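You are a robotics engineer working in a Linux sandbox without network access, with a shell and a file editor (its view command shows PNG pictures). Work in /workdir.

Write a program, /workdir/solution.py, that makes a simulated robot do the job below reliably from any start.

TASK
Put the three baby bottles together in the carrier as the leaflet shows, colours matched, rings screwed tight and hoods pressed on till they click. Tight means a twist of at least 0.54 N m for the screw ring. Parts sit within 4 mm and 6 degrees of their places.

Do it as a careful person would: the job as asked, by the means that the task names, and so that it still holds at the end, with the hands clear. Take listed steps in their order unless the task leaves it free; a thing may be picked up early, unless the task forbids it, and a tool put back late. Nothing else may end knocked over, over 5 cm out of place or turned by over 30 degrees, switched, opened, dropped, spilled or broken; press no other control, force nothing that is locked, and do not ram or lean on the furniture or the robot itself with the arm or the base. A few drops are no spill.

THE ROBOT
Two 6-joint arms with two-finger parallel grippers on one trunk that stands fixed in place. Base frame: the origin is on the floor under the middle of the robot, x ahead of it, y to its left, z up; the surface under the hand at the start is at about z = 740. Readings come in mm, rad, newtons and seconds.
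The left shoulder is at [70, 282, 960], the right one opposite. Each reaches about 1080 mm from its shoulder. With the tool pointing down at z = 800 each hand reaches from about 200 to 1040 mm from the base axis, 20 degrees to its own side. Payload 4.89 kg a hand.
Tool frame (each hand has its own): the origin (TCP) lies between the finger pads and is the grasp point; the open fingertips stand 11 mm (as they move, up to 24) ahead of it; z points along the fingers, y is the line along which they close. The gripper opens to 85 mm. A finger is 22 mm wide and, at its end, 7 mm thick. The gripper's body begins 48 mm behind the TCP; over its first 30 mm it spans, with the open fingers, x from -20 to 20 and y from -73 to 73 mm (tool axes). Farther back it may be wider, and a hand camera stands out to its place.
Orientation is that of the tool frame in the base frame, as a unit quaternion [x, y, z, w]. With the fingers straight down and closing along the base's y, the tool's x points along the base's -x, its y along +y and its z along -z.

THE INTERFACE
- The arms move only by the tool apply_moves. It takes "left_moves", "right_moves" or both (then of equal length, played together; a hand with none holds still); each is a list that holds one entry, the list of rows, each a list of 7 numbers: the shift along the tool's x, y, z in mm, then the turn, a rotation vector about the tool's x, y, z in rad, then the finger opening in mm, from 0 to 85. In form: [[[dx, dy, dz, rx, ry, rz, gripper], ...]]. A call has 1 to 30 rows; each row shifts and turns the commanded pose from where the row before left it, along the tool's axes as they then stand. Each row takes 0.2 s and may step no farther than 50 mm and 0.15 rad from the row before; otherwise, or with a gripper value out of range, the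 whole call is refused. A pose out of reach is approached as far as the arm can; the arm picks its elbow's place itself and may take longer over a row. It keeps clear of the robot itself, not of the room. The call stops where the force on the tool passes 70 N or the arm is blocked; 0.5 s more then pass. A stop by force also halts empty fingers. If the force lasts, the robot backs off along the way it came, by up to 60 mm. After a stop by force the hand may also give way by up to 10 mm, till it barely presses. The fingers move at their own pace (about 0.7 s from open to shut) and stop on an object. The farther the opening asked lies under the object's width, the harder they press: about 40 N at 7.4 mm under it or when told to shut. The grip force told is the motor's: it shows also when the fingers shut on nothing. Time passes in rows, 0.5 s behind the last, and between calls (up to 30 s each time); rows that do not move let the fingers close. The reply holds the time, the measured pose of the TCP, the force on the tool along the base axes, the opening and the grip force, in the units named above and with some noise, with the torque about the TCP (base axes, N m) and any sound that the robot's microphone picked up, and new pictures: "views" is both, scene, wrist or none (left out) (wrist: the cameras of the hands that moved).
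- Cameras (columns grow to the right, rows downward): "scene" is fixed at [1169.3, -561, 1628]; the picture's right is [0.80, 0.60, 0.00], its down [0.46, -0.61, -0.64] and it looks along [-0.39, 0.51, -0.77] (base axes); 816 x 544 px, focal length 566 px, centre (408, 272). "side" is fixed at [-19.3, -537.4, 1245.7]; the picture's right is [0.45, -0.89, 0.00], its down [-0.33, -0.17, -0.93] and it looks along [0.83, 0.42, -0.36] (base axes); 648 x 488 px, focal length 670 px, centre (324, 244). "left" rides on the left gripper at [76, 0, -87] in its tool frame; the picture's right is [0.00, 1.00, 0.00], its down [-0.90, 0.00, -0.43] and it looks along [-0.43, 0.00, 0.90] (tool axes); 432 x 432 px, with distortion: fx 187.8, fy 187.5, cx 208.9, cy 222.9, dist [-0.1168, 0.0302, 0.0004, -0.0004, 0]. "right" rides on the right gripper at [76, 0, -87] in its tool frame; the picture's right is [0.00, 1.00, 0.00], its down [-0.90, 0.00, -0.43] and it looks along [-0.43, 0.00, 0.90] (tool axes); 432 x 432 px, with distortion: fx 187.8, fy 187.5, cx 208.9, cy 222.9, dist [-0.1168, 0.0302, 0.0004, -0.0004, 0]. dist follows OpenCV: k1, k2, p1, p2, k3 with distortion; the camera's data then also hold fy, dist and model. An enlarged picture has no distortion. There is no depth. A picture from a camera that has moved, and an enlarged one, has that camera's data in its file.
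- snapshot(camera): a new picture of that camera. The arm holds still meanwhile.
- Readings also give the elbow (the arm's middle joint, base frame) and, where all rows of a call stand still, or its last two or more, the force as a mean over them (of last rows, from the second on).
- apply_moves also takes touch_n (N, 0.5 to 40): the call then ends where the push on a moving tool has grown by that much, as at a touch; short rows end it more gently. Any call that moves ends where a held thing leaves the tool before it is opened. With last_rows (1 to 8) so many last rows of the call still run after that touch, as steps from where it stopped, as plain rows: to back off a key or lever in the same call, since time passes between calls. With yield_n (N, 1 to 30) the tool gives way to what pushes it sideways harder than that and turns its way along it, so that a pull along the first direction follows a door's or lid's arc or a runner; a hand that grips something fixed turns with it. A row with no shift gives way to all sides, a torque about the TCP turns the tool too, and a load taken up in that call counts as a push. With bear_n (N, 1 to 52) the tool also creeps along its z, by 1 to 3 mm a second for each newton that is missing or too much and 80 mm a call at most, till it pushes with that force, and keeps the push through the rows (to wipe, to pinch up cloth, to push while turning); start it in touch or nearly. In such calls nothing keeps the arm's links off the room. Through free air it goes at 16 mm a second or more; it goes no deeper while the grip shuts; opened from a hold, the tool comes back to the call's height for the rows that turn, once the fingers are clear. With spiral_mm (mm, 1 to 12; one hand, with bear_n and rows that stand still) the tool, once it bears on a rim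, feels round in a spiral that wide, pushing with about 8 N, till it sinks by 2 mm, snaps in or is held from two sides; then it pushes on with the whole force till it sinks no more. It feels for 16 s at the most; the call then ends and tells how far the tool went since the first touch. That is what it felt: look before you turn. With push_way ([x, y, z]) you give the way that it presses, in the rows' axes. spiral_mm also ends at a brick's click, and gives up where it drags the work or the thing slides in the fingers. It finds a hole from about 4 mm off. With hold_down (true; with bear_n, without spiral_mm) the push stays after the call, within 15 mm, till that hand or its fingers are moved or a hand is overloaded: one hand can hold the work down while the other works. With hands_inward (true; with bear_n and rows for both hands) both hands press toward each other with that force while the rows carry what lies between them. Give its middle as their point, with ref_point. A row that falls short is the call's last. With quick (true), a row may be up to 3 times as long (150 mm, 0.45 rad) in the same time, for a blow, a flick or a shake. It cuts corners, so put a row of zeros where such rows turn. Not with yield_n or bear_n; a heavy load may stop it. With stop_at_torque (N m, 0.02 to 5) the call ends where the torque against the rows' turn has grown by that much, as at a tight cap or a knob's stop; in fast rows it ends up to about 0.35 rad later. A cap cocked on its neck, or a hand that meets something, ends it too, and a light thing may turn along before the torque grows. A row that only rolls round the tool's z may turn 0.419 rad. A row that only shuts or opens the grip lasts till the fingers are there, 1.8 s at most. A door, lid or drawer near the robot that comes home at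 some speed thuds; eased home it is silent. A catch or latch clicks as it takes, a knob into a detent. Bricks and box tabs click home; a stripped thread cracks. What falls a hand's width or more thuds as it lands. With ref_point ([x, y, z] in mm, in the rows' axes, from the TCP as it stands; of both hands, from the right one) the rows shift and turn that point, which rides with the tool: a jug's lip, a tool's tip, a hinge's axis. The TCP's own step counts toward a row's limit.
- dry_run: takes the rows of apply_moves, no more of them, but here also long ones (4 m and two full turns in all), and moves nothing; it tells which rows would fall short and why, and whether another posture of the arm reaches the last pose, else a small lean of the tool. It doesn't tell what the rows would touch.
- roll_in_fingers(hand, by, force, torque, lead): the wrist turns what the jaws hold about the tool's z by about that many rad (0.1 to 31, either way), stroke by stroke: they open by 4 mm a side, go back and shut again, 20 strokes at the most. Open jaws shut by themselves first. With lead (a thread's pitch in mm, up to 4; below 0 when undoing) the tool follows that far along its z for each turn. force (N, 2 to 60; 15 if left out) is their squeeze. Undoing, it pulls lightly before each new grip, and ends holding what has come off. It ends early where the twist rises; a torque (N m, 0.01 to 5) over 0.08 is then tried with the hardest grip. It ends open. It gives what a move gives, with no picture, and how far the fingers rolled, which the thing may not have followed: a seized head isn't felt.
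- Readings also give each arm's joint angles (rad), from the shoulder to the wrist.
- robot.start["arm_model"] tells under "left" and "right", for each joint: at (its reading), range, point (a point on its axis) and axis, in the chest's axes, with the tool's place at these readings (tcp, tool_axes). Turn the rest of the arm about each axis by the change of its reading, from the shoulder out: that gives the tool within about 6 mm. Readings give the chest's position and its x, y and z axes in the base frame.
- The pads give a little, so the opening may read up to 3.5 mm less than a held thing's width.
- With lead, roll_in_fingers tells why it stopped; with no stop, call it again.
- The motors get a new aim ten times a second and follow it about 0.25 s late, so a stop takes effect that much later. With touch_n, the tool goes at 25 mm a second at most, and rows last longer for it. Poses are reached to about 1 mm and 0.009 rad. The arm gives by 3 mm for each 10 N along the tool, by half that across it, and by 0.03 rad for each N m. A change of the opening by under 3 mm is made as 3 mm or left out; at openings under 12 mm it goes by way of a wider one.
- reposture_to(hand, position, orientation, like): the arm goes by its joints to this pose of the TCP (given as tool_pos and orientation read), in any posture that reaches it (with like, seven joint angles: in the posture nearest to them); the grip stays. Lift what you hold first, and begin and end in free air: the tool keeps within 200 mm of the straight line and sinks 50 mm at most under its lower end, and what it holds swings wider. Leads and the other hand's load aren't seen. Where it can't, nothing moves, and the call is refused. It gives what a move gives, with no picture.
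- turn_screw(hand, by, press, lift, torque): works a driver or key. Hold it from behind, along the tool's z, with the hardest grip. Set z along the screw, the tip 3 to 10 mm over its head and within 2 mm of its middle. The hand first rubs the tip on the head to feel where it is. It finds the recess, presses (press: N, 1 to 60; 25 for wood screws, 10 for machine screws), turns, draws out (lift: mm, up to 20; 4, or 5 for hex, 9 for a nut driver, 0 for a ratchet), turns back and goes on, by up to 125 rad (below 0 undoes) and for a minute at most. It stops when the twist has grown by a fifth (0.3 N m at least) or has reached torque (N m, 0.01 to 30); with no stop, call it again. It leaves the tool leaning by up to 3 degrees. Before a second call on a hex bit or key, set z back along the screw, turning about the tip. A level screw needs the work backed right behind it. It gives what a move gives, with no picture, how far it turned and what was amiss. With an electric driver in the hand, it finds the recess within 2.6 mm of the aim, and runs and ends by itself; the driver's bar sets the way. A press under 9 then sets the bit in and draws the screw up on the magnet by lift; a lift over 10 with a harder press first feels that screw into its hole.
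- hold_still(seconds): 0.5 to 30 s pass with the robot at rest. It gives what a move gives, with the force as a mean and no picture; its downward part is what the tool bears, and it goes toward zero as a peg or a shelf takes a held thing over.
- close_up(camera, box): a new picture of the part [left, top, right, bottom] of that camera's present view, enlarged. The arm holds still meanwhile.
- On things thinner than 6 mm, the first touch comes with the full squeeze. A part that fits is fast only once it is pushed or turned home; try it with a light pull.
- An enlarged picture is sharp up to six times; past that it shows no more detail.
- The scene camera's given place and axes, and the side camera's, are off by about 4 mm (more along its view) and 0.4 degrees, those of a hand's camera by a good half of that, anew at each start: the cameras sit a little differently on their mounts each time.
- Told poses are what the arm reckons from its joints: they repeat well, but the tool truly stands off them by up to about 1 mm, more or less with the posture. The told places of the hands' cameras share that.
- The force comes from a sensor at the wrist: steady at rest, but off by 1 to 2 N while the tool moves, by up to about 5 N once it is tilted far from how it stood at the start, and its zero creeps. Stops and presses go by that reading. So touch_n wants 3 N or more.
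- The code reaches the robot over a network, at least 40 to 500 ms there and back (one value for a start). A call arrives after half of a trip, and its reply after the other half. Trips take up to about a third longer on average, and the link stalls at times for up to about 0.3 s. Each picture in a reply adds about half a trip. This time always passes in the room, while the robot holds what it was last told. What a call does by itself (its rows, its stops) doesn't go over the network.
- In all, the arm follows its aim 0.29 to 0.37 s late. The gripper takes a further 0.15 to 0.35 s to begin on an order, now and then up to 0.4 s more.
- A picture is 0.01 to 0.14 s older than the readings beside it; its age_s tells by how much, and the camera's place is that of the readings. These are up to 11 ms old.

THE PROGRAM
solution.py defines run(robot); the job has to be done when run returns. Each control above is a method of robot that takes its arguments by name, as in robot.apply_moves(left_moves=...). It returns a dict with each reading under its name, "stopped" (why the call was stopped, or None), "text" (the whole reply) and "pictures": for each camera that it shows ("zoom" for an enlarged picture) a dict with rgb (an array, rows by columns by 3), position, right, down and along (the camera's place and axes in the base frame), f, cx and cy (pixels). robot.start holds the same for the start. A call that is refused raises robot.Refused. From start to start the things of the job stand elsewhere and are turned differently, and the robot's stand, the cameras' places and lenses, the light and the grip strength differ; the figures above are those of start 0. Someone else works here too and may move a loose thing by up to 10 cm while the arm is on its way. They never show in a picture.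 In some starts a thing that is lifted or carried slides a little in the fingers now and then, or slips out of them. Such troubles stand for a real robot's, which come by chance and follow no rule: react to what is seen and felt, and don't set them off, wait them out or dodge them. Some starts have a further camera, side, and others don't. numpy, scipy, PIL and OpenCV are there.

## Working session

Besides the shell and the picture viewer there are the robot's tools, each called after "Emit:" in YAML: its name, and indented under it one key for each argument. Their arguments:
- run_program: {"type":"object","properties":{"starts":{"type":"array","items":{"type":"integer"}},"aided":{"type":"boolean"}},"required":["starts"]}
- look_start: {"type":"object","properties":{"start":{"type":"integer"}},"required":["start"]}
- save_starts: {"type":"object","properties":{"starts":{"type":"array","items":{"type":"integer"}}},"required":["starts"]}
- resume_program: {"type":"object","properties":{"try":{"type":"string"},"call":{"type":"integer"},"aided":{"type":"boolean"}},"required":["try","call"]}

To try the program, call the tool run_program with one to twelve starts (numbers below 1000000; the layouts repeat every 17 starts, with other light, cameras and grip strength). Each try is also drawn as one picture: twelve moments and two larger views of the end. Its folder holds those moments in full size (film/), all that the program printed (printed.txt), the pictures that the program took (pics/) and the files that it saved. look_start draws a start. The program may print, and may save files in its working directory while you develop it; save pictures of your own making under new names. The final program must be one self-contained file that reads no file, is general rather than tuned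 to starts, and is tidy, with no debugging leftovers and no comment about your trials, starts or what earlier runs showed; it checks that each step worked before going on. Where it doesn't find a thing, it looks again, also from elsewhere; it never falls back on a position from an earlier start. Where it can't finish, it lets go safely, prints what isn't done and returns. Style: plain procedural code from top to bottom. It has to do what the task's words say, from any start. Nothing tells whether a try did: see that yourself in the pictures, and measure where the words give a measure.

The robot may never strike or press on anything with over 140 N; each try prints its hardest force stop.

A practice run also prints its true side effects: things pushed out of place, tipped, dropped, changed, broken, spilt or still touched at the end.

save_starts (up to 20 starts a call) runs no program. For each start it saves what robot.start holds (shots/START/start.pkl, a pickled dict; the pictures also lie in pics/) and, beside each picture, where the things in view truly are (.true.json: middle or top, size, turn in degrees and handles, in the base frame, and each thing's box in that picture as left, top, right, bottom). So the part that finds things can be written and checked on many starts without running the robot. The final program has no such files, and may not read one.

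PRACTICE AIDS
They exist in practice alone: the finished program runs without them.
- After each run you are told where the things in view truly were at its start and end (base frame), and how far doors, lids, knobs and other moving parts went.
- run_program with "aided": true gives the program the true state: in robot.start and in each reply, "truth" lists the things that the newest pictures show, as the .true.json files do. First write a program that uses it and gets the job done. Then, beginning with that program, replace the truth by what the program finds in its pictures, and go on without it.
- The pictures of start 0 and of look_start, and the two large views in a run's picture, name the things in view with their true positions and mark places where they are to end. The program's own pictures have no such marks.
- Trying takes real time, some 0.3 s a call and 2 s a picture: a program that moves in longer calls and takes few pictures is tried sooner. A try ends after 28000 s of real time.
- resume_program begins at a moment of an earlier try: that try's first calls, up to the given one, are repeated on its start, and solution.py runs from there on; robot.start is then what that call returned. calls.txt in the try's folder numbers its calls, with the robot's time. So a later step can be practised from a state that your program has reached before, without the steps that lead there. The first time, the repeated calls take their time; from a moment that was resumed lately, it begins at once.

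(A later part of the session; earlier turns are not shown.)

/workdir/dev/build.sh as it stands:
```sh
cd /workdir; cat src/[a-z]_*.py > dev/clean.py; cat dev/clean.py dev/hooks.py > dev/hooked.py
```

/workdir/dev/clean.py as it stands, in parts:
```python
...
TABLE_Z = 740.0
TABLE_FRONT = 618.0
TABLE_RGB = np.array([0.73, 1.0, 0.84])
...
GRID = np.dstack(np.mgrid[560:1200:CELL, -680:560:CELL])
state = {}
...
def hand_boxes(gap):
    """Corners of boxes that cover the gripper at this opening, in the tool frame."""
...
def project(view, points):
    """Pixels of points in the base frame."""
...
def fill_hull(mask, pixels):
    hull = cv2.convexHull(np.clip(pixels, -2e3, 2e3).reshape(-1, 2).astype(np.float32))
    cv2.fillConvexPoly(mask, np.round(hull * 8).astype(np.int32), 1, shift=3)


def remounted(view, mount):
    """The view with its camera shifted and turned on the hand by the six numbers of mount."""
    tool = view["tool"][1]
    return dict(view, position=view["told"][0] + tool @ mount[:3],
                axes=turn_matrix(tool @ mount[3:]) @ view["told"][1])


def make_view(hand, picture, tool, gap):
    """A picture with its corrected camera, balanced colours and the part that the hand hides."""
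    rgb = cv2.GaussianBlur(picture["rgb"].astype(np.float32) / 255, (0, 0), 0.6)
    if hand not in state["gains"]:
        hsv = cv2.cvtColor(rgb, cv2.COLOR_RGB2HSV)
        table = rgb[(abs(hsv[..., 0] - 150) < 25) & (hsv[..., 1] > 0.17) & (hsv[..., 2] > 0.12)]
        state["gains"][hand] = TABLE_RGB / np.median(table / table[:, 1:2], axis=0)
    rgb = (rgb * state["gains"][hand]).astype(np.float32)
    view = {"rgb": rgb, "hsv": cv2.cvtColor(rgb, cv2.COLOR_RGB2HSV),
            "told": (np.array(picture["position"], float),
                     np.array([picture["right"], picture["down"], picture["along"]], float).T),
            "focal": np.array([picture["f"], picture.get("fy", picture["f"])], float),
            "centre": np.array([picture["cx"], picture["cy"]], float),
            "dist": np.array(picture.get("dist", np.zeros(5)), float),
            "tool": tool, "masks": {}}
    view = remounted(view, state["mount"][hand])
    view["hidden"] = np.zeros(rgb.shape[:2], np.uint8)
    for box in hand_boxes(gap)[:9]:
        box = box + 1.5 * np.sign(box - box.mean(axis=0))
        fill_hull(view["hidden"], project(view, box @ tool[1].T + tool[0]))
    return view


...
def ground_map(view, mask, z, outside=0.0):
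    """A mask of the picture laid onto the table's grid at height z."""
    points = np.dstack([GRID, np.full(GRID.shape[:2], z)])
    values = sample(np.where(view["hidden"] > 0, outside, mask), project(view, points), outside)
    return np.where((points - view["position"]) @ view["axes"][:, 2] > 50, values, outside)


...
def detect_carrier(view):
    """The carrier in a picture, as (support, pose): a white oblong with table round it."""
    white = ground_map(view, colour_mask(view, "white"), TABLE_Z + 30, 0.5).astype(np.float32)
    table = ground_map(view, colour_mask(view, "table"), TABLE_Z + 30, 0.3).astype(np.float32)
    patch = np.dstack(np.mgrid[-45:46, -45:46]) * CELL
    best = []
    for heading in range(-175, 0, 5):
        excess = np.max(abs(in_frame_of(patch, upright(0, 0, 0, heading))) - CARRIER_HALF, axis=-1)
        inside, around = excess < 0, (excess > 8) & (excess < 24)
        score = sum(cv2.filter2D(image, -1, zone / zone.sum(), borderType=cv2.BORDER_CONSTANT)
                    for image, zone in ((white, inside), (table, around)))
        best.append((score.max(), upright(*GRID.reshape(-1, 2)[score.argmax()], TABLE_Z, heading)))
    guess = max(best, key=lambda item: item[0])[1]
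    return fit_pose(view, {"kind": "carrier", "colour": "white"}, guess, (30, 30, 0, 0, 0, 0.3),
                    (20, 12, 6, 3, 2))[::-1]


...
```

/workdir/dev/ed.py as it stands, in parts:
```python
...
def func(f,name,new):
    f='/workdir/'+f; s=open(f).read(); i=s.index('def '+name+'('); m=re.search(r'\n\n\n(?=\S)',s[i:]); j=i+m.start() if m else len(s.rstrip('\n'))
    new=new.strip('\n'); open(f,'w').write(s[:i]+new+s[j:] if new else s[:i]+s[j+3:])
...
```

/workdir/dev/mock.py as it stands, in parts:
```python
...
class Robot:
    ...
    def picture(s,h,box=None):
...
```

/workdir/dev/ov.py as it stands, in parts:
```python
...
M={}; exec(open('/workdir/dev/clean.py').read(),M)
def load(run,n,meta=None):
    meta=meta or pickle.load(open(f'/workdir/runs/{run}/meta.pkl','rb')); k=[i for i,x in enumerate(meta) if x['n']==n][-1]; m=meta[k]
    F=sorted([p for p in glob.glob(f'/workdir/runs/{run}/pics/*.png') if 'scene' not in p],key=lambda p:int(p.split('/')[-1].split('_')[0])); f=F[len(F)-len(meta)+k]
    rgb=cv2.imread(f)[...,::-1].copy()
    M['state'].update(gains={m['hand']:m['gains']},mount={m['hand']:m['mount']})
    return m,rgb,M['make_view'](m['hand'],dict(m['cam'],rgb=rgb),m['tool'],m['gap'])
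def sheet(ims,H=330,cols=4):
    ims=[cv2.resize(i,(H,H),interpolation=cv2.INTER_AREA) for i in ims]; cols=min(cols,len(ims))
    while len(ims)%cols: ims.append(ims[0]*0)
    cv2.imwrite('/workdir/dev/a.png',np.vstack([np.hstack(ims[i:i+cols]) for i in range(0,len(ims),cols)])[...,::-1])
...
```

Emit:
run_program:
  starts: [216,217,218,219,220,221,222,223,224]
  aided: true

```text
start 216: the program ran to its end; ended at 775 s after 412 calls; force stops 0; side effects: none; picture: runs/036_start216/film.png
truly, at the start (base frame, mm): bottle carrier middle [848.0, -65.0, 757.0], turned -83.0 degrees; vented bottle middle [824.0, 213.0, 790.0], turned -88.0 degrees; vent tube middle [973.0, 325.0, 795.0], turned -99.0 degrees; latex teat middle [702.0, 316.0, 759.0], turned -63.0 degrees; vented bottle middle [726.0, 35.0, 790.0], turned -109.0 degrees; vent tube middle [963.0, 261.0, 795.0], turned -99.0 degrees; latex teat middle [666.0, 195.0, 759.0], turned -97.0 degrees; vented bottle middle [810.0, 350.0, 790.0], turned -115.0 degrees; vent tube middle [953.0, 197.0, 795.0], turned -99.0 degrees; latex teat middle [726.0, 106.0, 759.0], turned -104.0 degrees; screw ring middle [782.0, -485.0, 750.0], turned -116.0 degrees; bottle hood middle [890.0, -357.0, 763.0], turned -107.0 degrees; screw ring middle [747.0, -160.0, 750.0], turned -80.0 degrees; bottle hood middle [864.0, -457.0, 763.0], turned -93.0 degrees; screw ring middle [782.0, -341.0, 750.0], turned -116.0 degrees; bottle hood middle [909.0, -280.0, 763.0], turned -101.0 degrees
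truly, at the end (base frame, mm): bottle carrier middle [829.0, -84.0, 757.0], turned -83.0 degrees; vented bottle middle [817.0, 6.0, 796.0], turned -118.0 degrees; vent tube middle [838.0, -174.0, 815.0], turned -134.0 degrees; latex teat middle [827.0, -86.0, 868.0], turned -109.0 degrees; vented bottle middle [828.0, -85.0, 796.0], turned -132.0 degrees; vent tube middle [817.0, 6.0, 815.0], turned -129.0 degrees; latex teat middle [837.0, -174.0, 868.0], turned -135.0 degrees; vented bottle middle [838.0, -174.0, 796.0], turned -160.0 degrees; vent tube middle [827.0, -86.0, 815.0], turned -150.0 degrees; latex teat middle [816.0, 7.0, 868.0], turned -126.0 degrees; screw ring middle [817.0, 6.0, 845.0], turned 102.0 degrees; bottle hood middle [817.0, 6.0, 872.0], turned -100.0 degrees; screw ring middle [828.0, -85.0, 845.0], turned 101.0 degrees; bottle hood middle [828.0, -85.0, 872.0], turned -66.0 degrees; screw ring middle [838.0, -174.0, 845.0], turned 60.0 degrees; bottle hood middle [838.0, -174.0, 872.0], turned -99.0 degrees
Trying again: the blue bottle has moved.
All three bottles are put together.

start 217: the program ran to its end; ended at 876 s after 407 calls; force stops 0; side effects: none; picture: runs/036_start217/film.png
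truly, at the start (base frame, mm): bottle carrier middle [841.0, -64.0, 757.0], turned -80.0 degrees; vented bottle middle [824.0, 220.0, 790.0], turned -68.0 degrees; vent tube middle [942.0, 312.0, 795.0], turned -101.0 degrees; latex teat middle [673.0, 315.0, 759.0], turned -117.0 degrees; vented bottle middle [809.0, 139.0, 790.0], turned -95.0 degrees; vent tube middle [930.0, 248.0, 795.0], turned -101.0 degrees; latex teat middle [740.0, 234.0, 759.0], turned -75.0 degrees; vented bottle middle [822.0, 342.0, 790.0], turned -65.0 degrees; vent tube middle [918.0, 185.0, 795.0], turned -101.0 degrees; latex teat middle [741.0, 76.0, 759.0], turned -97.0 degrees; screw ring middle [683.0, -409.0, 750.0], turned -115.0 degrees; bottle hood middle [954.0, -385.0, 763.0], turned -83.0 degrees; screw ring middle [810.0, -267.0, 750.0], turned -83.0 degrees; bottle hood middle [820.0, -427.0, 763.0], turned -109.0 degrees; screw ring middle [696.0, -267.0, 750.0], turned -109.0 degrees; bottle hood middle [950.0, -208.0, 763.0], turned -86.0 degrees
truly, at the end (base frame, mm): bottle carrier middle [811.0, -73.0, 757.0], turned -92.0 degrees; vented bottle middle [815.0, 18.0, 796.0], turned -96.0 degrees; vent tube middle [815.0, 19.0, 815.0], turned -128.0 degrees; latex teat middle [807.0, -161.0, 868.0], turned -163.0 degrees; vented bottle middle [810.0, -73.0, 796.0], turned -121.0 degrees; vent tube middle [810.0, -73.0, 815.0], turned -137.0 degrees; latex teat middle [810.0, -73.0, 868.0], turned -108.0 degrees; vented bottle middle [807.0, -161.0, 796.0], turned -111.0 degrees; vent tube middle [807.0, -161.0, 815.0], turned -142.0 degrees; latex teat middle [815.0, 19.0, 868.0], turned -99.0 degrees; screw ring middle [815.0, 18.0, 845.0], turned 87.0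 degrees; bottle hood middle [815.0, 18.0, 872.0], turned -54.0 degrees; screw ring middle [810.0, -73.0, 845.0], turned 144.0 degrees; bottle hood middle [810.0, -73.0, 872.0], turned -84.0 degrees; screw ring middle [807.0, -161.0, 845.0], turned 73.0 degrees; bottle hood middle [807.0, -161.0, 872.0], turned -87.0 degrees
All three bottles are put together.

start 218: the program ran to its end; ended at 902 s after 425 calls; force stops 0; side effects: none; picture: runs/036_start218/film.png
truly, at the start (base frame, mm): bottle carrier middle [819.0, -40.0, 757.0], turned -93.0 degrees; vented bottle middle [836.0, 216.0, 790.0], turned -78.0 degrees; vent tube middle [941.0, 225.0, 795.0], turned -82.0 degrees; latex teat middle [752.0, 280.0, 759.0], turned -122.0 degrees; vented bottle middle [806.0, 140.0, 790.0], turned -94.0 degrees; vent tube middle [949.0, 161.0, 795.0], turned -82.0 degrees; latex teat middle [698.0, 207.0, 759.0], turned -69.0 degrees; vented bottle middle [838.0, 335.0, 790.0], turned -63.0 degrees; vent tube middle [958.0, 96.0, 795.0], turned -82.0 degrees; latex teat middle [709.0, 125.0, 759.0], turned -60.0 degrees; screw ring middle [725.0, -460.0, 750.0], turned -112.0 degrees; bottle hood middle [780.0, -279.0, 763.0], turned -124.0 degrees; screw ring middle [685.0, -162.0, 750.0], turned -77.0 degrees; bottle hood middle [865.0, -441.0, 763.0], turned -73.0 degrees; screw ring middle [663.0, -332.0, 750.0], turned -86.0 degrees; bottle hood middle [923.0, -186.0, 763.0], turned -103.0 degrees
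truly, at the end (base frame, mm): bottle carrier middle [799.0, -60.0, 757.0], turned -93.0 degrees; vented bottle middle [802.0, 31.0, 796.0], turned -119.0 degrees; vent tube middle [795.0, -151.0, 815.0], turned -125.0 degrees; latex teat middle [798.0, -60.0, 868.0], turned -159.0 degrees; vented bottle middle [798.0, -60.0, 796.0], turned -121.0 degrees; vent tube middle [798.0, -60.0, 815.0], turned -111.0 degrees; latex teat middle [795.0, -151.0, 868.0], turned -116.0 degrees; vented bottle middle [796.0, -151.0, 796.0], turned -116.0 degrees; vent tube middle [802.0, 31.0, 815.0], turned -113.0 degrees; latex teat middle [802.0, 31.0, 868.0], turned -92.0 degrees; screw ring middle [802.0, 31.0, 845.0], turned 89.0 degrees; bottle hood middle [802.0, 31.0, 872.0], turned -98.0 degrees; screw ring middle [798.0, -60.0, 845.0], turned 109.0 degrees; bottle hood middle [798.0, -60.0, 872.0], turned -45.0 degrees; screw ring middle [796.0, -151.0, 845.0], turned 97.0 degrees; bottle hood middle [796.0, -151.0, 872.0], turned -97.0 degrees
Trying again: the blue hood sat askew in the fingers.
All three bottles are put together.

start 219: the program ran to its end; ended at 784 s after 410 calls; force stops 0; side effects: none; picture: runs/036_start219/film.png
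truly, at the start (base frame, mm): bottle carrier middle [879.0, -59.0, 757.0], turned -115.0 degrees; vented bottle middle [806.0, 214.0, 790.0], turned -101.0 degrees; vent tube middle [930.0, 313.0, 795.0], turned -86.0 degrees; latex teat middle [675.0, 313.0, 759.0], turned -119.0 degrees; vented bottle middle [840.0, 140.0, 790.0], turned -92.0 degrees; vent tube middle [935.0, 249.0, 795.0], turned -86.0 degrees; latex teat middle [666.0, 224.0, 759.0], turned -108.0 degrees; vented bottle middle [809.0, 330.0, 790.0], turned -101.0 degrees; vent tube middle [940.0, 184.0, 795.0], turned -86.0 degrees; latex teat middle [748.0, 45.0, 759.0], turned -92.0 degrees; screw ring middle [766.0, -461.0, 750.0], turned -79.0 degrees; bottle hood middle [952.0, -335.0, 763.0], turned -93.0 degrees; screw ring middle [731.0, -264.0, 750.0], turned -114.0 degrees; bottle hood middle [879.0, -476.0, 763.0], turned -66.0 degrees; screw ring middle [804.0, -368.0, 750.0], turned -105.0 degrees; bottle hood middle [968.0, -261.0, 763.0], turned -86.0 degrees
truly, at the end (base frame, mm): bottle carrier middle [799.0, -99.0, 757.0], turned -111.0 degrees; vented bottle middle [831.0, -15.0, 796.0], turned -133.0 degrees; vent tube middle [768.0, -184.0, 815.0], turned -131.0 degrees; latex teat middle [800.0, -101.0, 868.0], turned -162.0 degrees; vented bottle middle [800.0, -100.0, 796.0], turned -123.0 degrees; vent tube middle [800.0, -101.0, 815.0], turned -124.0 degrees; latex teat middle [769.0, -184.0, 868.0], turned -160.0 degrees; vented bottle middle [768.0, -183.0, 796.0], turned -152.0 degrees; vent tube middle [831.0, -14.0, 815.0], turned -113.0 degrees; latex teat middle [830.0, -15.0, 868.0], turned -113.0 degrees; screw ring middle [831.0, -15.0, 845.0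], turned 128.0 degrees; bottle hood middle [831.0, -15.0, 872.0], turned -94.0 degrees; screw ring middle [800.0, -100.0, 845.0], turned 35.0 degrees; bottle hood middle [800.0, -100.0, 872.0], turned -38.0 degrees; screw ring middle [768.0, -183.0, 845.0], turned 86.0 degrees; bottle hood middle [768.0, -183.0, 872.0], turned -83.0 degrees
All three bottles are put together.

start 220: the program ran to its end; ended at 770 s after 423 calls; force stops 0; side effects: none; picture: runs/036_start220/film.png
truly, at the start (base frame, mm): bottle carrier middle [822.0, -56.0, 757.0], turned -102.0 degrees; vented bottle middle [837.0, 221.0, 790.0], turned -68.0 degrees; vent tube middle [967.0, 263.0, 795.0], turned -87.0 degrees; latex teat middle [690.0, 315.0, 759.0], turned -100.0 degrees; vented bottle middle [841.0, 140.0, 790.0], turned -102.0 degrees; vent tube middle [970.0, 198.0, 795.0], turned -87.0 degrees; latex teat middle [754.0, 268.0, 759.0], turned -93.0 degrees; vented bottle middle [821.0, 351.0, 790.0], turned -92.0 degrees; vent tube middle [973.0, 134.0, 795.0], turned -87.0 degrees; latex teat middle [766.0, 183.0, 759.0], turned -91.0 degrees; screw ring middle [713.0, -466.0, 750.0], turned -123.0 degrees; bottle hood middle [877.0, -360.0, 763.0], turned -99.0 degrees; screw ring middle [700.0, -253.0, 750.0], turned -104.0 degrees; bottle hood middle [811.0, -465.0, 763.0], turned -111.0 degrees; screw ring middle [803.0, -265.0, 750.0], turned -66.0 degrees; bottle hood middle [944.0, -272.0, 763.0], turned -65.0 degrees
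truly, at the end (base frame, mm): bottle carrier middle [803.0, -66.0, 757.0], turned -93.0 degrees; vented bottle middle [807.0, 25.0, 796.0], turned -97.0 degrees; vent tube middle [797.0, -155.0, 815.0], turned -125.0 degrees; latex teat middle [797.0, -156.0, 868.0], turned -155.0 degrees; vented bottle middle [802.0, -65.0, 796.0], turned -136.0 degrees; vent tube middle [802.0, -65.0, 815.0], turned -115.0 degrees; latex teat middle [803.0, -65.0, 868.0], turned -130.0 degrees; vented bottle middle [796.0, -155.0, 796.0], turned -143.0 degrees; vent tube middle [807.0, 25.0, 815.0], turned -114.0 degrees; latex teat middle [808.0, 26.0, 868.0], turned -112.0 degrees; screw ring middle [807.0, 25.0, 845.0], turned 91.0 degrees; bottle hood middle [807.0, 25.0, 872.0], turned -67.0 degrees; screw ring middle [802.0, -65.0, 845.0], turned 90.0 degrees; bottle hood middle [802.0, -65.0, 872.0], turned -88.0 degrees; screw ring middle [796.0, -155.0, 845.0], turned 114.0 degrees; bottle hood middle [796.0, -155.0, 872.0], turned -62.0 degrees
Trying again: the yellow hood slipped out of the fingers.
All three bottles are put together.

start 221: the program ran to its end; ended at 768 s after 399 calls; force stops 0; side effects: none; picture: runs/036_start221/film.png
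truly, at the start (base frame, mm): bottle carrier middle [850.0, -61.0, 757.0], turned -110.0 degrees; vented bottle middle [796.0, 217.0, 790.0], turned -83.0 degrees; vent tube middle [971.0, 286.0, 795.0], turned -62.0 degrees; latex teat middle [748.0, 320.0, 759.0], turned -62.0 degrees; vented bottle middle [839.0, 140.0, 790.0], turned -94.0 degrees; vent tube middle [1001.0, 229.0, 795.0], turned -62.0 degrees; latex teat middle [711.0, 238.0, 759.0], turned -105.0 degrees; vented bottle middle [875.0, 277.0, 790.0], turned -95.0 degrees; vent tube middle [1031.0, 171.0, 795.0], turned -62.0 degrees; latex teat middle [669.0, 98.0, 759.0], turned -78.0 degrees; screw ring middle [783.0, -469.0, 750.0], turned -55.0 degrees; bottle hood middle [801.0, -290.0, 763.0], turned -79.0 degrees; screw ring middle [721.0, -264.0, 750.0], turned -82.0 degrees; bottle hood middle [903.0, -376.0, 763.0], turned -84.0 degrees; screw ring middle [747.0, -376.0, 750.0], turned -87.0 degrees; bottle hood middle [883.0, -272.0, 763.0], turned -64.0 degrees
truly, at the end (base frame, mm): bottle carrier middle [820.0, -71.0, 757.0], turned -86.0 degrees; vented bottle middle [677.0, -148.0, 790.0], turned -109.0 degrees; vent tube middle [971.0, 286.0, 795.0], turned -62.0 degrees; latex teat middle [748.0, 320.0, 759.0], turned -62.0 degrees; vented bottle middle [665.0, 176.0, 790.0], turned -96.0 degrees; vent tube middle [1001.0, 229.0, 795.0], turned -62.0 degrees; latex teat middle [711.0, 238.0, 759.0], turned -105.0 degrees; vented bottle middle [746.0, 135.0, 790.0], turned -109.0 degrees; vent tube middle [1031.0, 171.0, 795.0], turned -62.0 degrees; latex teat middle [669.0, 98.0, 759.0], turned -78.0 degrees; screw ring middle [783.0, -469.0, 750.0], turned -55.0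 degrees; bottle hood middle [801.0, -290.0, 763.0], turned -79.0 degrees; screw ring middle [721.0, -264.0, 750.0], turned -82.0 degrees; bottle hood middle [903.0, -376.0, 763.0], turned -84.0 degrees; screw ring middle [747.0, -376.0, 750.0], turned -87.0 degrees; bottle hood middle [883.0, -272.0, 763.0], turned -64.0 degrees
Trying again: the carrier or its colour tags cannot be seen.
Trying again: the carrier or its colour tags cannot be seen.
Trying again: the carrier or its colour tags cannot be seen.
Trying again: the carrier or its colour tags cannot be seen.
Trying again: the carrier or its colour tags cannot be seen.
Trying again: the carrier or its colour tags cannot be seen.
Trying again: the carrier or its colour tags cannot be seen.
Trying again: the carrier or its colour tags cannot be seen.
Trying again: the carrier or its colour tags cannot be seen.
Trying again: the carrier or its colour tags cannot be seen.
Trying again: the carrier or its colour tags cannot be seen.
Trying again: the carrier or its colour tags cannot be seen.
Trying again: the carrier or its colour tags cannot be seen.
Trying again: the carrier or its colour tags cannot be seen.
Trying again: the carrier or its colour tags cannot be seen.
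Trying again: the carrier or its colour tags cannot be seen.
Trying again: the carrier or its colour tags cannot be seen.
Trying again: the carrier or its colour tags cannot be seen.
Trying again: the carrier was not where it had stood.
Trying again: the left hand was stopped on its way.
Trying again: the left hand was stopped on its way.
Trying again: the left hand was stopped on its way.
Trying again: the left hand was stopped on its way.
Trying again: the left hand was stopped on its way.
Not done: the blue bottle from standing it in the carrier on, because the carrier or its colour tags cannot be seen.
Not done: the yellow bottle from standing it in the carrier on, because the carrier or its colour tags cannot be seen.
Not done: the pink bottle from standing it in the carrier on, because the left hand was stopped on its way.

start 222: the program ran to its end; ended at 932 s after 448 calls; force stops 0; side effects: none; picture: runs/036_start222/film.png
truly, at the start (base frame, mm): bottle carrier middle [830.0, -72.0, 757.0], turned -105.0 degrees; vented bottle middle [820.0, 219.0, 790.0], turned -90.0 degrees; vent tube middle [970.0, 302.0, 795.0], turned -63.0 degrees; latex teat middle [702.0, 281.0, 759.0], turned -97.0 degrees; vented bottle middle [842.0, 133.0, 790.0], turned -101.0 degrees; vent tube middle [1000.0, 244.0, 795.0], turned -63.0 degrees; latex teat middle [740.0, 203.0, 759.0], turned -82.0 degrees; vented bottle middle [833.0, 327.0, 790.0], turned -96.0 degrees; vent tube middle [1029.0, 186.0, 795.0], turned -63.0 degrees; latex teat middle [671.0, 23.0, 759.0], turned -122.0 degrees; screw ring middle [723.0, -453.0, 750.0], turned -112.0 degrees; bottle hood middle [838.0, -370.0, 763.0], turned -95.0 degrees; screw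 ring middle [714.0, -266.0, 750.0], turned -102.0 degrees; bottle hood middle [841.0, -485.0, 763.0], turned -81.0 degrees; screw ring middle [743.0, -355.0, 750.0], turned -104.0 degrees; bottle hood middle [906.0, -263.0, 763.0], turned -110.0 degrees
truly, at the end (base frame, mm): bottle carrier middle [808.0, -75.0, 757.0], turned -93.0 degrees; vented bottle middle [812.0, 15.0, 796.0], turned -119.0 degrees; vent tube middle [804.0, -166.0, 815.0], turned -104.0 degrees; latex teat middle [804.0, -165.0, 868.0], turned -140.0 degrees; vented bottle middle [807.0, -76.0, 796.0], turned -133.0 degrees; vent tube middle [807.0, -75.0, 815.0], turned -97.0 degrees; latex teat middle [807.0, -75.0, 868.0], turned -113.0 degrees; vented bottle middle [804.0, -166.0, 796.0], turned -150.0 degrees; vent tube middle [811.0, 15.0, 815.0], turned -78.0 degrees; latex teat middle [811.0, 15.0, 868.0], turned -125.0 degrees; screw ring middle [812.0, 15.0, 845.0], turned 111.0 degrees; bottle hood middle [812.0, 15.0, 872.0], turned -63.0 degrees; screw ring middle [807.0, -76.0, 845.0], turned 87.0 degrees; bottle hood middle [807.0, -76.0, 872.0], turned -52.0 degrees; screw ring middle [804.0, -166.0, 845.0], turned 79.0 degrees; bottle hood middle [804.0, -166.0, 872.0], turned -107.0 degrees
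Trying again: the pink bottle slipped out of the fingers.
All three bottles are put together.

start 223: the program ran to its end; ended at 869 s after 441 calls; force stops 0; side effects: none; picture: runs/036_start223/film.png
truly, at the start (base frame, mm): bottle carrier middle [904.0, -76.0, 757.0], turned -102.0 degrees; vented bottle middle [825.0, 212.0, 790.0], turned -77.0 degrees; vent tube middle [956.0, 299.0, 795.0], turned -82.0 degrees; latex teat middle [663.0, 290.0, 759.0], turned -102.0 degrees; vented bottle middle [757.0, 38.0, 790.0], turned -74.0 degrees; vent tube middle [964.0, 235.0, 795.0], turned -82.0 degrees; latex teat middle [671.0, 166.0, 759.0], turned -73.0 degrees; vented bottle middle [807.0, 316.0, 790.0], turned -71.0 degrees; vent tube middle [973.0, 170.0, 795.0], turned -82.0 degrees; latex teat middle [788.0, 119.0, 759.0], turned -92.0 degrees; screw ring middle [769.0, -459.0, 750.0], turned -114.0 degrees; bottle hood middle [957.0, -390.0, 763.0], turned -98.0 degrees; screw ring middle [701.0, -238.0, 750.0], turned -69.0 degrees; bottle hood middle [876.0, -366.0, 763.0], turned -67.0 degrees; screw ring middle [777.0, -343.0, 750.0], turned -87.0 degrees; bottle hood middle [786.0, -152.0, 763.0], turned -117.0 degrees
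truly, at the end (base frame, mm): bottle carrier middle [825.0, -125.0, 757.0], turned -98.0 degrees; vented bottle middle [837.0, -34.0, 796.0], turned -110.0 degrees; vent tube middle [813.0, -215.0, 815.0], turned -134.0 degrees; latex teat middle [827.0, -124.0, 868.0], turned -147.0 degrees; vented bottle middle [826.0, -124.0, 796.0], turned -95.0 degrees; vent tube middle [826.0, -124.0, 815.0], turned -116.0 degrees; latex teat middle [813.0, -215.0, 868.0], turned -127.0 degrees; vented bottle middle [814.0, -214.0, 796.0], turned -132.0 degrees; vent tube middle [836.0, -33.0, 815.0], turned -113.0 degrees; latex teat middle [836.0, -33.0, 868.0], turned -115.0 degrees; screw ring middle [837.0, -34.0, 845.0], turned 97.0 degrees; bottle hood middle [837.0, -34.0, 872.0], turned -74.0 degrees; screw ring middle [826.0, -124.0, 845.0], turned 94.0 degrees; bottle hood middle [826.0, -124.0, 872.0], turned -50.0 degrees; screw ring middle [814.0, -214.0, 845.0], turned 88.0 degrees; bottle hood middle [814.0, -214.0, 872.0], turned -123.0 degrees
Trying again: the blue bottle sat askew in the fingers.
All three bottles are put together.

start 224: the program ran to its end; ended at 857 s after 426 calls; force stops 0; side effects: none; picture: runs/036_start224/film.png
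truly, at the start (base frame, mm): bottle carrier middle [848.0, -85.0, 757.0], turned -102.0 degrees; vented bottle middle [844.0, 231.0, 790.0], turned -72.0 degrees; vent tube middle [967.0, 280.0, 795.0], turned -95.0 degrees; latex teat middle [697.0, 288.0, 759.0], turned -82.0 degrees; vented bottle middle [801.0, 124.0, 790.0], turned -118.0 degrees; vent tube middle [962.0, 215.0, 795.0], turned -95.0 degrees; latex teat middle [719.0, 208.0, 759.0], turned -81.0 degrees; vented bottle middle [851.0, 320.0, 790.0], turned -73.0 degrees; vent tube middle [957.0, 150.0, 795.0], turned -95.0 degrees; latex teat middle [709.0, 111.0, 759.0], turned -76.0 degrees; screw ring middle [694.0, -375.0, 750.0], turned -63.0 degrees; bottle hood middle [851.0, -355.0, 763.0], turned -105.0 degrees; screw ring middle [733.0, -227.0, 750.0], turned -88.0 degrees; bottle hood middle [888.0, -486.0, 763.0], turned -76.0 degrees; screw ring middle [756.0, -299.0, 750.0], turned -97.0 degrees; bottle hood middle [882.0, -275.0, 763.0], turned -98.0 degrees
truly, at the end (base frame, mm): bottle carrier middle [827.0, -75.0, 757.0], turned -82.0 degrees; vented bottle middle [814.0, 16.0, 796.0], turned -108.0 degrees; vent tube middle [815.0, 16.0, 815.0], turned -124.0 degrees; latex teat middle [837.0, -164.0, 868.0], turned -109.0 degrees; vented bottle middle [826.0, -75.0, 796.0], turned -144.0 degrees; vent tube middle [826.0, -75.0, 815.0], turned -138.0 degrees; latex teat middle [826.0, -75.0, 868.0], turned -107.0 degrees; vented bottle middle [838.0, -163.0, 796.0], turned -117.0 degrees; vent tube middle [836.0, -164.0, 815.0], turned -144.0 degrees; latex teat middle [815.0, 15.0, 868.0], turned -100.0 degrees; screw ring middle [814.0, 16.0, 845.0], turned 143.0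 degrees; bottle hood middle [814.0, 16.0, 872.0], turned -74.0 degrees; screw ring middle [826.0, -75.0, 845.0], turned 132.0 degrees; bottle hood middle [826.0, -75.0, 872.0], turned -47.0 degrees; screw ring middle [838.0, -163.0, 845.0], turned 85.0 degrees; bottle hood middle [838.0, -163.0, 872.0], turned -90.0 degrees
Trying again: the blue bottle slipped out of the fingers.
All three bottles are put together.
```

```bash
cd /workdir && export OMP_NUM_THREADS=1 && grep -E 'carrier|TROUBLE' runs/036_start221/log.txt | cut -c1-150 | head -30; python3 - <<'EOF'
import pickle
meta=pickle.load(open('/workdir/runs/036_start221/meta.pkl','rb'))
print([(m['n'],m['hand'][0]) for m in meta if any(f[0]=='carrier' for f in m['fits'])][:20]); print({m['hand']:m['gains'] for m in meta})
EOF
```

```text
[73 116] > draw_carrier_near
[73 116] > find_carrier right
[75 120]     fit detect_carrier white-carrier sup 0.94 [849.1 -62.  740. ] d [ 1.1 -2.   0.   0.   0.   0. ] err [-0.9 -1.   0. ] tilt 0
[79 127]     fit refit_carrier white-carrier sup 1.00 [849.7 -61.  740. ] d [0.6 1.  0.  0.  0.  0.2] err [-0.3  0.   0. ] tilt 0
[81 134]     fit draw_carrier_near white-carrier sup 0.99 [849.5 -61.  740. ] d [-0.2  0.   0.   0.   0.  -0.1] err [-0.5  0.   0. ] tilt 0
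[85 149] > find_carrier right
[87 154]     fit detect_carrier white-carrier sup 0.99 [819.2 -70.9 740. ] d [ 3.2  1.1  0.   0.   0.  -0.7] err [-0.8  0.1  0. ] tilt 0
[100 183]     fit refit_carrier white-carrier sup 0.05 [829.  -70.5 740. ] d [ 9.9  0.4  0.   0.   0.  -1.4] err [9.  0.5 0. ] tilt 0
[100 183] > find_carrier left
[102 188]     fit detect_carrier white-carrier sup 0.00 [720. 400. 740.] d [0. 0. 0. 0. 0. 0.] err [-100.  471.    0.] tilt 0
[104 191]     fit detect_carrier white-carrier sup 0.18 [ 834.3 -662.2  740. ] d [  2.3 -22.2   0.    0.    0.   17.7] err [  14.3 -591.2    0. ] tilt
[106 195]     fit detect_carrier white-carrier sup 0.00 [724. 292. 740.] d [0. 0. 0. 0. 0. 0.] err [-96. 363.   0.] tilt 0
[108 199]     fit detect_carrier white-carrier sup 0.08 [ 801.8 -639.   740. ] d [-6.2  1.   0.   0.   0.  -5.3] err [ -18.2 -568.     0. ] tilt 0
[110 203]     fit detect_carrier white-carrier sup 0.00 [1040. -312.  740.] d [0. 0. 0. 0. 0. 0.] err [ 220. -241.    0.] tilt 0
[110 203] !!! TROUBLE the carrier or its colour tags cannot be seen
[113 208]     fit refit_carrier white-carrier sup 0.06 [829.3 -70.6 740. ] d [10.1  0.3  0.   0.   0.  -1.4] err [9.3 0.4 0. ] tilt 0
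[113 208] > find_carrier left
[115 213]     fit detect_carrier white-carrier sup 0.00 [720. 400. 740.] d [0. 0. 0. 0. 0. 0.] err [-100.  471.    0.] tilt 0
[117 216]     fit detect_carrier white-carrier sup 0.26 [ 840.8 -679.1  740. ] d [ 32.8 -43.1   0.    0.    0.  -11.6] err [  20.8 -608.1    0. ] tilt
[119 220]     fit detect_carrier white-carrier sup 0.00 [724. 292. 740.] d [0. 0. 0. 0. 0. 0.] err [-96. 363.   0.] tilt 0
[121 224]     fit detect_carrier white-carrier sup 0.04 [ 794.8 -616.3  740. ] d [-1.2 23.7  0.   0.   0.  -9.6] err [ -25.2 -545.3    0. ] tilt 0
[123 228]     fit detect_carrier white-carrier sup 0.00 [1040. -312.  740.] d [0. 0. 0. 0. 0. 0.] err [ 220. -241.    0.] tilt 0
[123 228] !!! TROUBLE the carrier or its colour tags cannot be seen
[126 232]     fit refit_carrier white-carrier sup 0.08 [829.  -70.7 740. ] d [ 9.8  0.2  0.   0.   0.  -1.2] err [9.  0.3 0. ] tilt 0
[126 232] > find_carrier left
[128 237]     fit detect_carrier white-carrier sup 0.00 [720. 400. 740.] d [0. 0. 0. 0. 0. 0.] err [-100.  471.    0.] tilt 0
[130 241]     fit detect_carrier white-carrier sup 0.00 [ 876. -640.  740.] d [0. 0. 0. 0. 0. 0.] err [  56. -569.    0.] tilt 0
[132 245]     fit detect_carrier white-carrier sup 0.00 [724. 288. 740.] d [0. 0. 0. 0. 0. 0.] err [-96. 359.   0.] tilt 0
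[134 248]     fit detect_carrier white-carrier sup 0.56 [ 821.1 -714.6  740. ] d [ 21.1 -74.6   0.    0.    0.    4.9] err [   1.1 -643.6    0. ] tilt
[136 252]     fit detect_carrier white-carrier sup 0.00 [1040. -312.  740.] d [0. 0. 0. 0. 0. 0.] err [ 220. -241.    0.] tilt 0
[(75, 'r'), (79, 'r'), (81, 'r'), (87, 'r'), (100, 'l'), (102, 'l'), (104, 'l'), (106, 'l'), (108, 'l'), (110, 'l'), (113, 'l'), (115, 'l'), (117, 'l'), (119, 'l'), (121, 'l'), (123, 'l'), (126, 'l'), (128, 'l'), (130, 'l'), (132, 'l')]
{'left': array([0.90871409, 1.        , 0.96017542]), 'right': array([0.94708044, 1.        , 1.02444722])}
```

```bash
cd /workdir && export OMP_NUM_THREADS=1 && python3 - <<'EOF'
import sys; sys.argv=['x']; exec(open('/workdir/dev/ov.py').read().split("if __name__")[0])
run='036_start221'; ims=[]; ks=[]
for n in (87,100,102,106):
    m,im,v=load(run,n); ims.append(im); k=(M['colour_mask'](v,'white')*255).astype(np.uint8); k=np.dstack([k,k,k]); k[v['hidden']>0,2]=128; ks.append(k)
    pose=M['upright'](820,-71,740,-86); P=np.array([(x,y,34) for x in (-130,-45,45,130) for y in (-30,0,30)]); px=M['project'](v,M['placed'](P,pose)); print(n,np.median(M['sample'](v['hsv'],px),axis=0).round(2),np.median(M['sample'](v['rgb'],px),axis=0).round(2))
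sheet(ims+ks,H=330,cols=4)
EOF
```

```text
87 [7.354e+01 4.000e-02 8.400e-01] [0.83 0.84 0.81]
100 [53.56  0.14  0.76] [0.76 0.75 0.64]
102 [79.54  0.12  0.88] [0.85 0.88 0.77]
106 [72.36  0.14  0.86] [0.86 0.85 0.72]
```

View /workdir/dev/a.png

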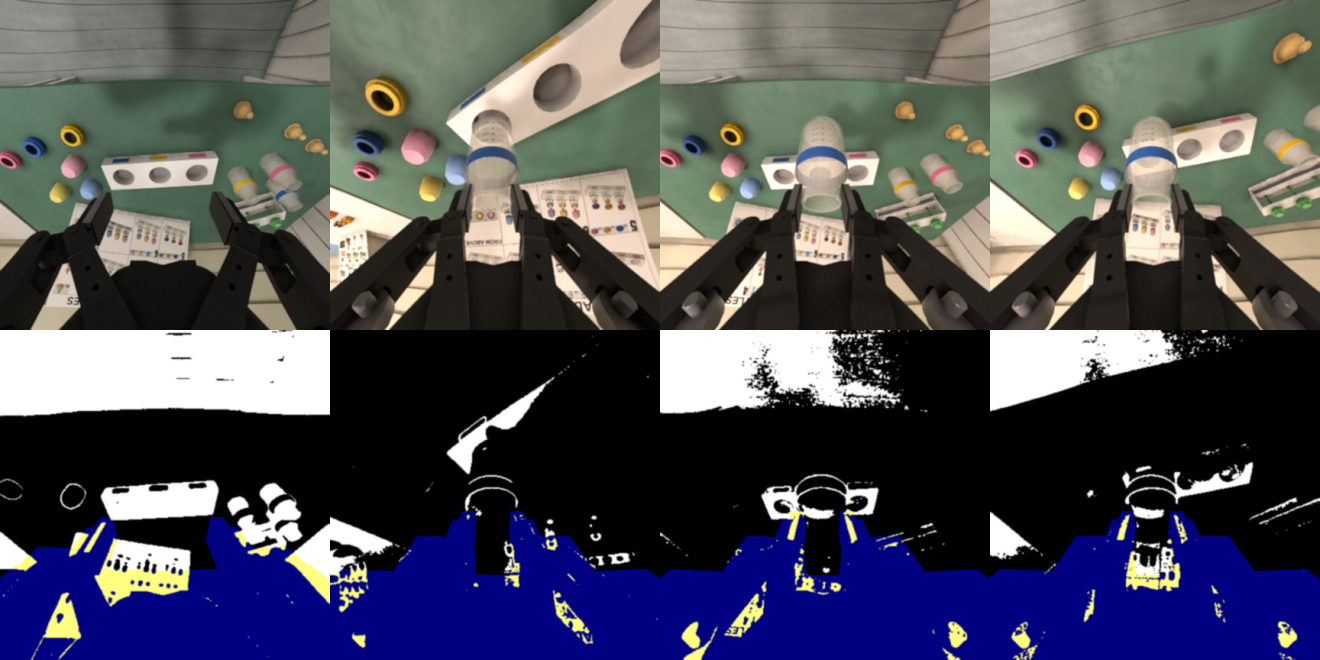

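```bash
cd /workdir && export OMP_NUM_THREADS=1 && cat > dev/wb.py <<'EOF'
import sys; R=sys.argv[1:]; sys.argv=['x']; exec(open('/workdir/dev/ov.py').read().split("if __name__")[0])
np.set_printoptions(precision=2,suppress=True,linewidth=200)
for run in R:
    meta=pickle.load(open(f'/workdir/runs/{run}/meta.pkl','rb'))
    for hand in ('left','right'):
        W=[m for m in meta if m['hand']==hand and len(m['cam'].get('dist',[]))and np.any(m['cam'].get('dist',0))]; T=[]; C=[]; last=None
        for m in W[:3]+[m for m in W if any(f[0]=='carrier' for f in m['fits'])][:3]:
            _,im,v=load(run,m['n'],meta); h=v['hsv']; t=v['rgb'][(abs(h[...,0]-150)<40)&(h[...,1]>.17)&(h[...,2]>.12)&(v['hidden']==0)]; T.append(np.median(t/t[:,1:2],axis=0)[[0,2]])
            F=[f for f in m['fits'] if f[0]=='carrier']
            if F:
                pose=F[0][4] if F[0][5]>.6 else M['upright'](820,-71,740,-86); P=np.array([(x,y,34) for x in (-130,-45,45,130) for y in (-30,0,30)]); px=M['project'](v,M['placed'](P,pose)); ok=M['sample'](v['hidden'],px,1.)<.1
                c=np.median(M['sample'](v['rgb'],px)[ok],axis=0); C.append((c/c[1])[[0,2]])
        print(run[4:],hand[0],'gain',m['gains'][[0,2]],'table',np.array(T)[[0,2,-1]].ravel(),'white',np.median(C,axis=0))
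EOF
python3 dev/wb.py $(cd runs; ls -d 036* 029*) 2>&1 | tail -36
```

```text
start208 l gain [0.96 1.02] table [0.73 0.84 0.73 0.84 0.74 0.85] white [1.01 0.93]
start208 r gain [0.95 0.99] table [0.73 0.84 0.74 0.84 0.72 0.83] white [1.   0.96]
start209 l gain [0.98 1.03] table [0.73 0.84 0.73 0.84 0.74 0.85] white [1.   0.95]
start209 r gain [0.97 1.08] table [0.76 0.85 0.76 0.85 0.76 0.84] white [1.03 0.96]
start210 l gain [1.   0.94] table [0.73 0.84 0.73 0.84 0.74 0.85] white [1.01 0.93]
start210 r gain [0.99 0.95] table [0.73 0.84 0.73 0.84 0.72 0.84] white [1.01 0.95]
start211 l gain [0.99 0.99] table [0.73 0.84 0.73 0.84 0.74 0.85] white [1.01 0.95]
start211 r gain [1. 1.] table [0.73 0.84 0.73 0.84 0.73 0.84] white [1.   0.96]
start212 l gain [0.99 1.03] table [0.73 0.84 0.73 0.84 0.74 0.84] white [1.01 0.94]
start212 r gain [1.02 1.  ] table [0.73 0.84 0.73 0.84 0.73 0.83] white [1.01 0.95]
start213 l gain [0.96 1.06] table [0.74 0.84 0.74 0.84 0.74 0.84] white [1.02 0.94]
start213 r gain [1.01 0.99] table [0.73 0.84 0.73 0.84 0.72 0.83] white [1.   0.93]
start214 l gain [1.03 0.95] table [0.73 0.84 0.73 0.84 0.74 0.84] white [1.02 0.93]
start214 r gain [1.04 0.95] table [0.73 0.84 0.73 0.84 0.72 0.84] white [1.01 0.95]
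start215 l gain [0.99 0.98] table [0.73 0.84 0.73 0.84 0.74 0.84] white [1.01 0.94]
start215 r gain [0.93 0.99] table [0.73 0.84 0.73 0.84 0.73 0.84] white [1.   0.96]
start216 l gain [0.97 0.98] table [0.73 0.84 0.73 0.84 0.75 0.85] white [1.   0.94]
start216 r gain [0.97 1.01] table [0.73 0.84 0.73 0.84 0.73 0.83] white [1.   0.96]
start217 l gain [1.01 0.98] table [0.73 0.84 0.73 0.84 0.74 0.84] white [1.   0.94]
start217 r gain [0.97 1.02] table [0.73 0.84 0.73 0.84 0.73 0.84] white [1.01 0.95]
start218 l gain [0.96 1.  ] table [0.73 0.84 0.73 0.84 0.74 0.84] white [1.   0.94]
start218 r gain [0.97 0.99] table [0.73 0.84 0.73 0.84 0.72 0.83] white [1.   0.95]
start219 l gain [0.99 1.  ] table [0.73 0.84 0.74 0.84 0.74 0.84] white [1.01 0.94]
start219 r gain [0.98 1.  ] table [0.73 0.84 0.73 0.84 0.73 0.84] white [1.01 0.95]
start220 l gain [1.01 0.95] table [0.73 0.84 0.73 0.84 0.73 0.84] white [1.   0.94]
start220 r gain [1.02 0.97] table [0.73 0.84 0.73 0.84 0.72 0.83] white [1.01 0.95]
start221 l gain [0.91 0.96] table [0.75 0.77 0.74 0.76 0.75 0.76] white [0.97 0.87]
start221 r gain [0.95 1.02] table [0.73 0.84 0.73 0.84 0.72 0.83] white [1.   0.95]
start222 l gain [0.99 1.  ] table [0.73 0.84 0.72 0.84 0.73 0.84] white [1.   0.93]
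start222 r gain [1. 1.] table [0.73 0.84 0.73 0.84 0.72 0.83] white [1.   0.95]
start223 l gain [0.99 0.99] table [0.73 0.84 0.73 0.84 0.74 0.84] white [1.02 0.94]
start223 r gain [1.06 0.97] table [0.73 0.84 0.73 0.84 0.73 0.84] white [1.02 0.95]
start224 l gain [0.98 0.98] table [0.73 0.84 0.73 0.84 0.74 0.85] white [1.   0.94]
start224 r gain [0.96 0.99] table [0.73 0.84 0.73 0.84 0.72 0.83] white [1.   0.95]
```

```bash
cd /workdir && export OMP_NUM_THREADS=1 && python3 - <<'EOF'
import sys; sys.path.insert(0,'/workdir/dev'); from ed import *
sub(B,'''    if hand not in state["gains"]:
        hsv = cv2.cvtColor(rgb, cv2.COLOR_RGB2HSV)
        table = rgb[(abs(hsv[..., 0] - 150) < 25) & (hsv[..., 1] > 0.17) & (hsv[..., 2] > 0.12)]
        state["gains"][hand] = TABLE_RGB / np.median(table / table[:, 1:2], axis=0)
    rgb = (rgb * state["gains"][hand]).astype(np.float32)
''','''    if hand not in state["gains"]:
        state["gains"][hand] = white_balance(rgb)
    rgb = (rgb * state["gains"][hand]).astype(np.float32)
''')
sub(B,'''def make_view(''','''def white_balance(rgb):
    """The gains that take a camera's colour cast off the green table, which fills much of the picture."""
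    gains = np.ones(3)
    for spread, least in ((70, 0.1), (40, 0.17), (25, 0.2), (25, 0.2)):
        hue, saturation, value = np.moveaxis(cv2.cvtColor((rgb * gains).astype(np.float32), cv2.COLOR_RGB2HSV), -1, 0)
        table = rgb[(abs(hue - 145) < spread) & (saturation > least) & (value > 0.12)]
        gains = TABLE_RGB / np.median(table / table[:, 1:2], axis=0)
    return gains


def make_view(''')
sub(B,'''    best = []
    for heading in range(-175, 0, 5):''','''    best, nearby = [], np.linalg.norm(GRID - view["position"][:2], axis=-1) < 420
    for heading in range(-175, 0, 5):''')
sub(B,'''        score = sum(cv2.filter2D(image, -1, zone / zone.sum(), borderType=cv2.BORDER_CONSTANT)
                    for image, zone in ((white, inside), (table, around)))''','''        score = nearby * sum(cv2.filter2D(image, -1, zone / zone.sum(), borderType=cv2.BORDER_CONSTANT)
                             for image, zone in ((white, inside), (table, around)))''')
EOF
sh dev/build.sh; awk 'length>120' dev/clean.py; cat > /tmp/t3.py <<'EOF'
import sys,os; sys.argv=['x']; exec(open('/workdir/dev/ov.py').read().split("if __name__")[0])
np.set_printoptions(precision=3,suppress=True,linewidth=200)
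worst=[]
for run in sorted(r for r in os.listdir('/workdir/runs') if r[:3] in('029','036')):
    meta=pickle.load(open(f'/workdir/runs/{run}/meta.pkl','rb'))
    for hand in ('left','right'):
        m=next(m for m in meta if m['hand']==hand); _,im,v=load(run,m['n'],meta); rgb=cv2.GaussianBlur(im.astype(np.float32)/255,(0,0),.6)
        g=M['white_balance'](rgb); e=[]
        for r in (.82,.9,1,1.1,1.2):
            for b in (.82,.9,1,1.1,1.2):
                c=np.array([r,1,b]); e.append((abs(M['white_balance'](np.clip(rgb*g*c,0,1).astype(np.float32))*c-1).max(),r,b))
        if abs(g-m['gains']).max()>.012 or max(e)[0]>.02: print(run,hand,g,m['gains'],[(round(float(a),2),r,b) for a,r,b in e if a>.02])
        worst.append(max(e)[0])
print(len(worst),np.median(worst),max(worst))
EOF
python3 /tmp/t3.py
```

```text
029_start209 right [0.93  1.    1.071] [0.968 1.    1.077] []
036_start216 left [0.973 1.    0.981] [0.972 1.    0.98 ] [(0.1, 0.82, 0.82), (0.1, 0.82, 0.9), (0.1, 0.82, 1), (0.1, 0.82, 1.1), (0.1, 0.82, 1.2), (0.1, 0.9, 0.82), (0.1, 0.9, 0.9), (0.1, 0.9, 1), (0.1, 0.9, 1.1), (0.1, 0.9, 1.2)]
036_start220 left [1.014 1.    0.95 ] [1.011 1.    0.949] [(0.07, 0.82, 0.82), (0.07, 0.82, 0.9), (0.07, 0.82, 1), (0.07, 0.82, 1.1), (0.07, 0.82, 1.2), (0.07, 0.9, 0.82), (0.07, 0.9, 0.9), (0.07, 0.9, 1), (0.07, 0.9, 1.1), (0.07, 0.9, 1.2)]
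036_start221 left [0.884 1.    1.052] [0.909 1.    0.96 ] [(0.16, 0.82, 0.82), (0.16, 0.82, 0.9), (0.16, 0.82, 1), (0.16, 0.82, 1.1), (0.17, 0.82, 1.2), (0.16, 0.9, 0.82), (0.16, 0.9, 0.9), (0.16, 0.9, 1), (0.16, 0.9, 1.1), (0.17, 0.9, 1.2)]
036_start222 left [0.991 1.    1.   ] [0.988 1.    0.998] [(0.2, 0.82, 0.82), (0.2, 0.82, 0.9), (0.2, 0.82, 1), (0.2, 0.82, 1.1), (0.2, 0.82, 1.2), (0.2, 0.9, 0.82), (0.2, 0.9, 0.9), (0.2, 0.9, 1), (0.2, 0.9, 1.1), (0.2, 0.9, 1.2)]
34 0.0006686768306321533 0.20172081458987745
```

```bash
cd /workdir && export OMP_NUM_THREADS=1 && python3 - <<'EOF'
import sys; sys.path.insert(0,'/workdir/dev'); from ed import *
func(B,'white_balance','''def white_balance(view, rgb):
    """The gains that take a camera's colour cast off the green table, which is most of what lies below it."""
    below = (np.linalg.norm(GRID - view["position"][:2], axis=-1) < 200) & (GRID[..., 0] > TABLE_FRONT + 30)
    colours = np.dstack([ground_map(view, channel, TABLE_Z) for channel in np.moveaxis(rgb, -1, 0)])
    colours = colours[below & (colours[..., 1] > 0.1)]
    tints = colours / colours[:, 1:2]
    apart = abs(tints - np.median(tints, axis=0)).max(axis=1)
    return TABLE_RGB / np.median(tints[apart <= np.median(apart)], axis=0)
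''')
func(B,'make_view','''def make_view(hand, picture, tool, gap):
    """A picture with its corrected camera, the part that the hand hides, and balanced colours."""
    rgb = cv2.GaussianBlur(picture["rgb"].astype(np.float32) / 255, (0, 0), 0.6)
    view = {"told": (np.array(picture["position"], float),
                     np.array([picture["right"], picture["down"], picture["along"]], float).T),
            "focal": np.array([picture["f"], picture.get("fy", picture["f"])], float),
            "centre": np.array([picture["cx"], picture["cy"]], float),
            "dist": np.array(picture.get("dist", np.zeros(5)), float),
            "tool": tool, "masks": {}, "hidden": np.zeros(rgb.shape[:2], np.uint8)}
    view = remounted(view, state["mount"][hand])
    for box in hand_boxes(gap)[:9]:
        box = box + 1.5 * np.sign(box - box.mean(axis=0))
        fill_hull(view["hidden"], project(view, box @ tool[1].T + tool[0]))
    if hand not in state["gains"]:
        state["gains"][hand] = white_balance(view, rgb)
    rgb = (rgb * state["gains"][hand]).astype(np.float32)
    return dict(view, rgb=rgb, hsv=cv2.cvtColor(rgb, cv2.COLOR_RGB2HSV))
''')
EOF
sh dev/build.sh; awk 'length>120' dev/clean.py; sed -i "s/M\['white_balance'\](/M['white_balance'](v,/g; s/>.012 or/>.008 or/" /tmp/t3.py; python3 /tmp/t3.py | cut -c1-150
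```

```text
029_start208 right [0.944 1.    0.991] [0.953 1.    0.992] []
029_start209 right [0.917 1.    1.064] [0.968 1.    1.077] []
029_start213 left [0.95  1.    1.056] [0.961 1.    1.062] []
029_start215 right [0.919 1.    0.989] [0.928 1.    0.989] []
036_start216 right [0.957 1.    1.01 ] [0.966 1.    1.011] []
036_start217 left [0.994 1.    0.977] [1.006 1.    0.985] []
036_start218 left [0.952 1.    0.996] [0.96  1.    1.004] []
036_start219 right [0.972 1.    0.997] [0.98  1.    0.999] []
036_start220 right [1.01  1.    0.973] [1.019 1.    0.971] []
036_start221 left [0.879 1.    1.045] [0.909 1.    0.96 ] []
036_start221 right [0.934 1.    1.019] [0.947 1.    1.024] []
036_start223 right [1.053 1.    0.967] [1.063 1.    0.971] []
036_start224 right [0.95  1.    0.991] [0.959 1.    0.993] []
34 0.0015405799697864042 0.006958429958282997
```

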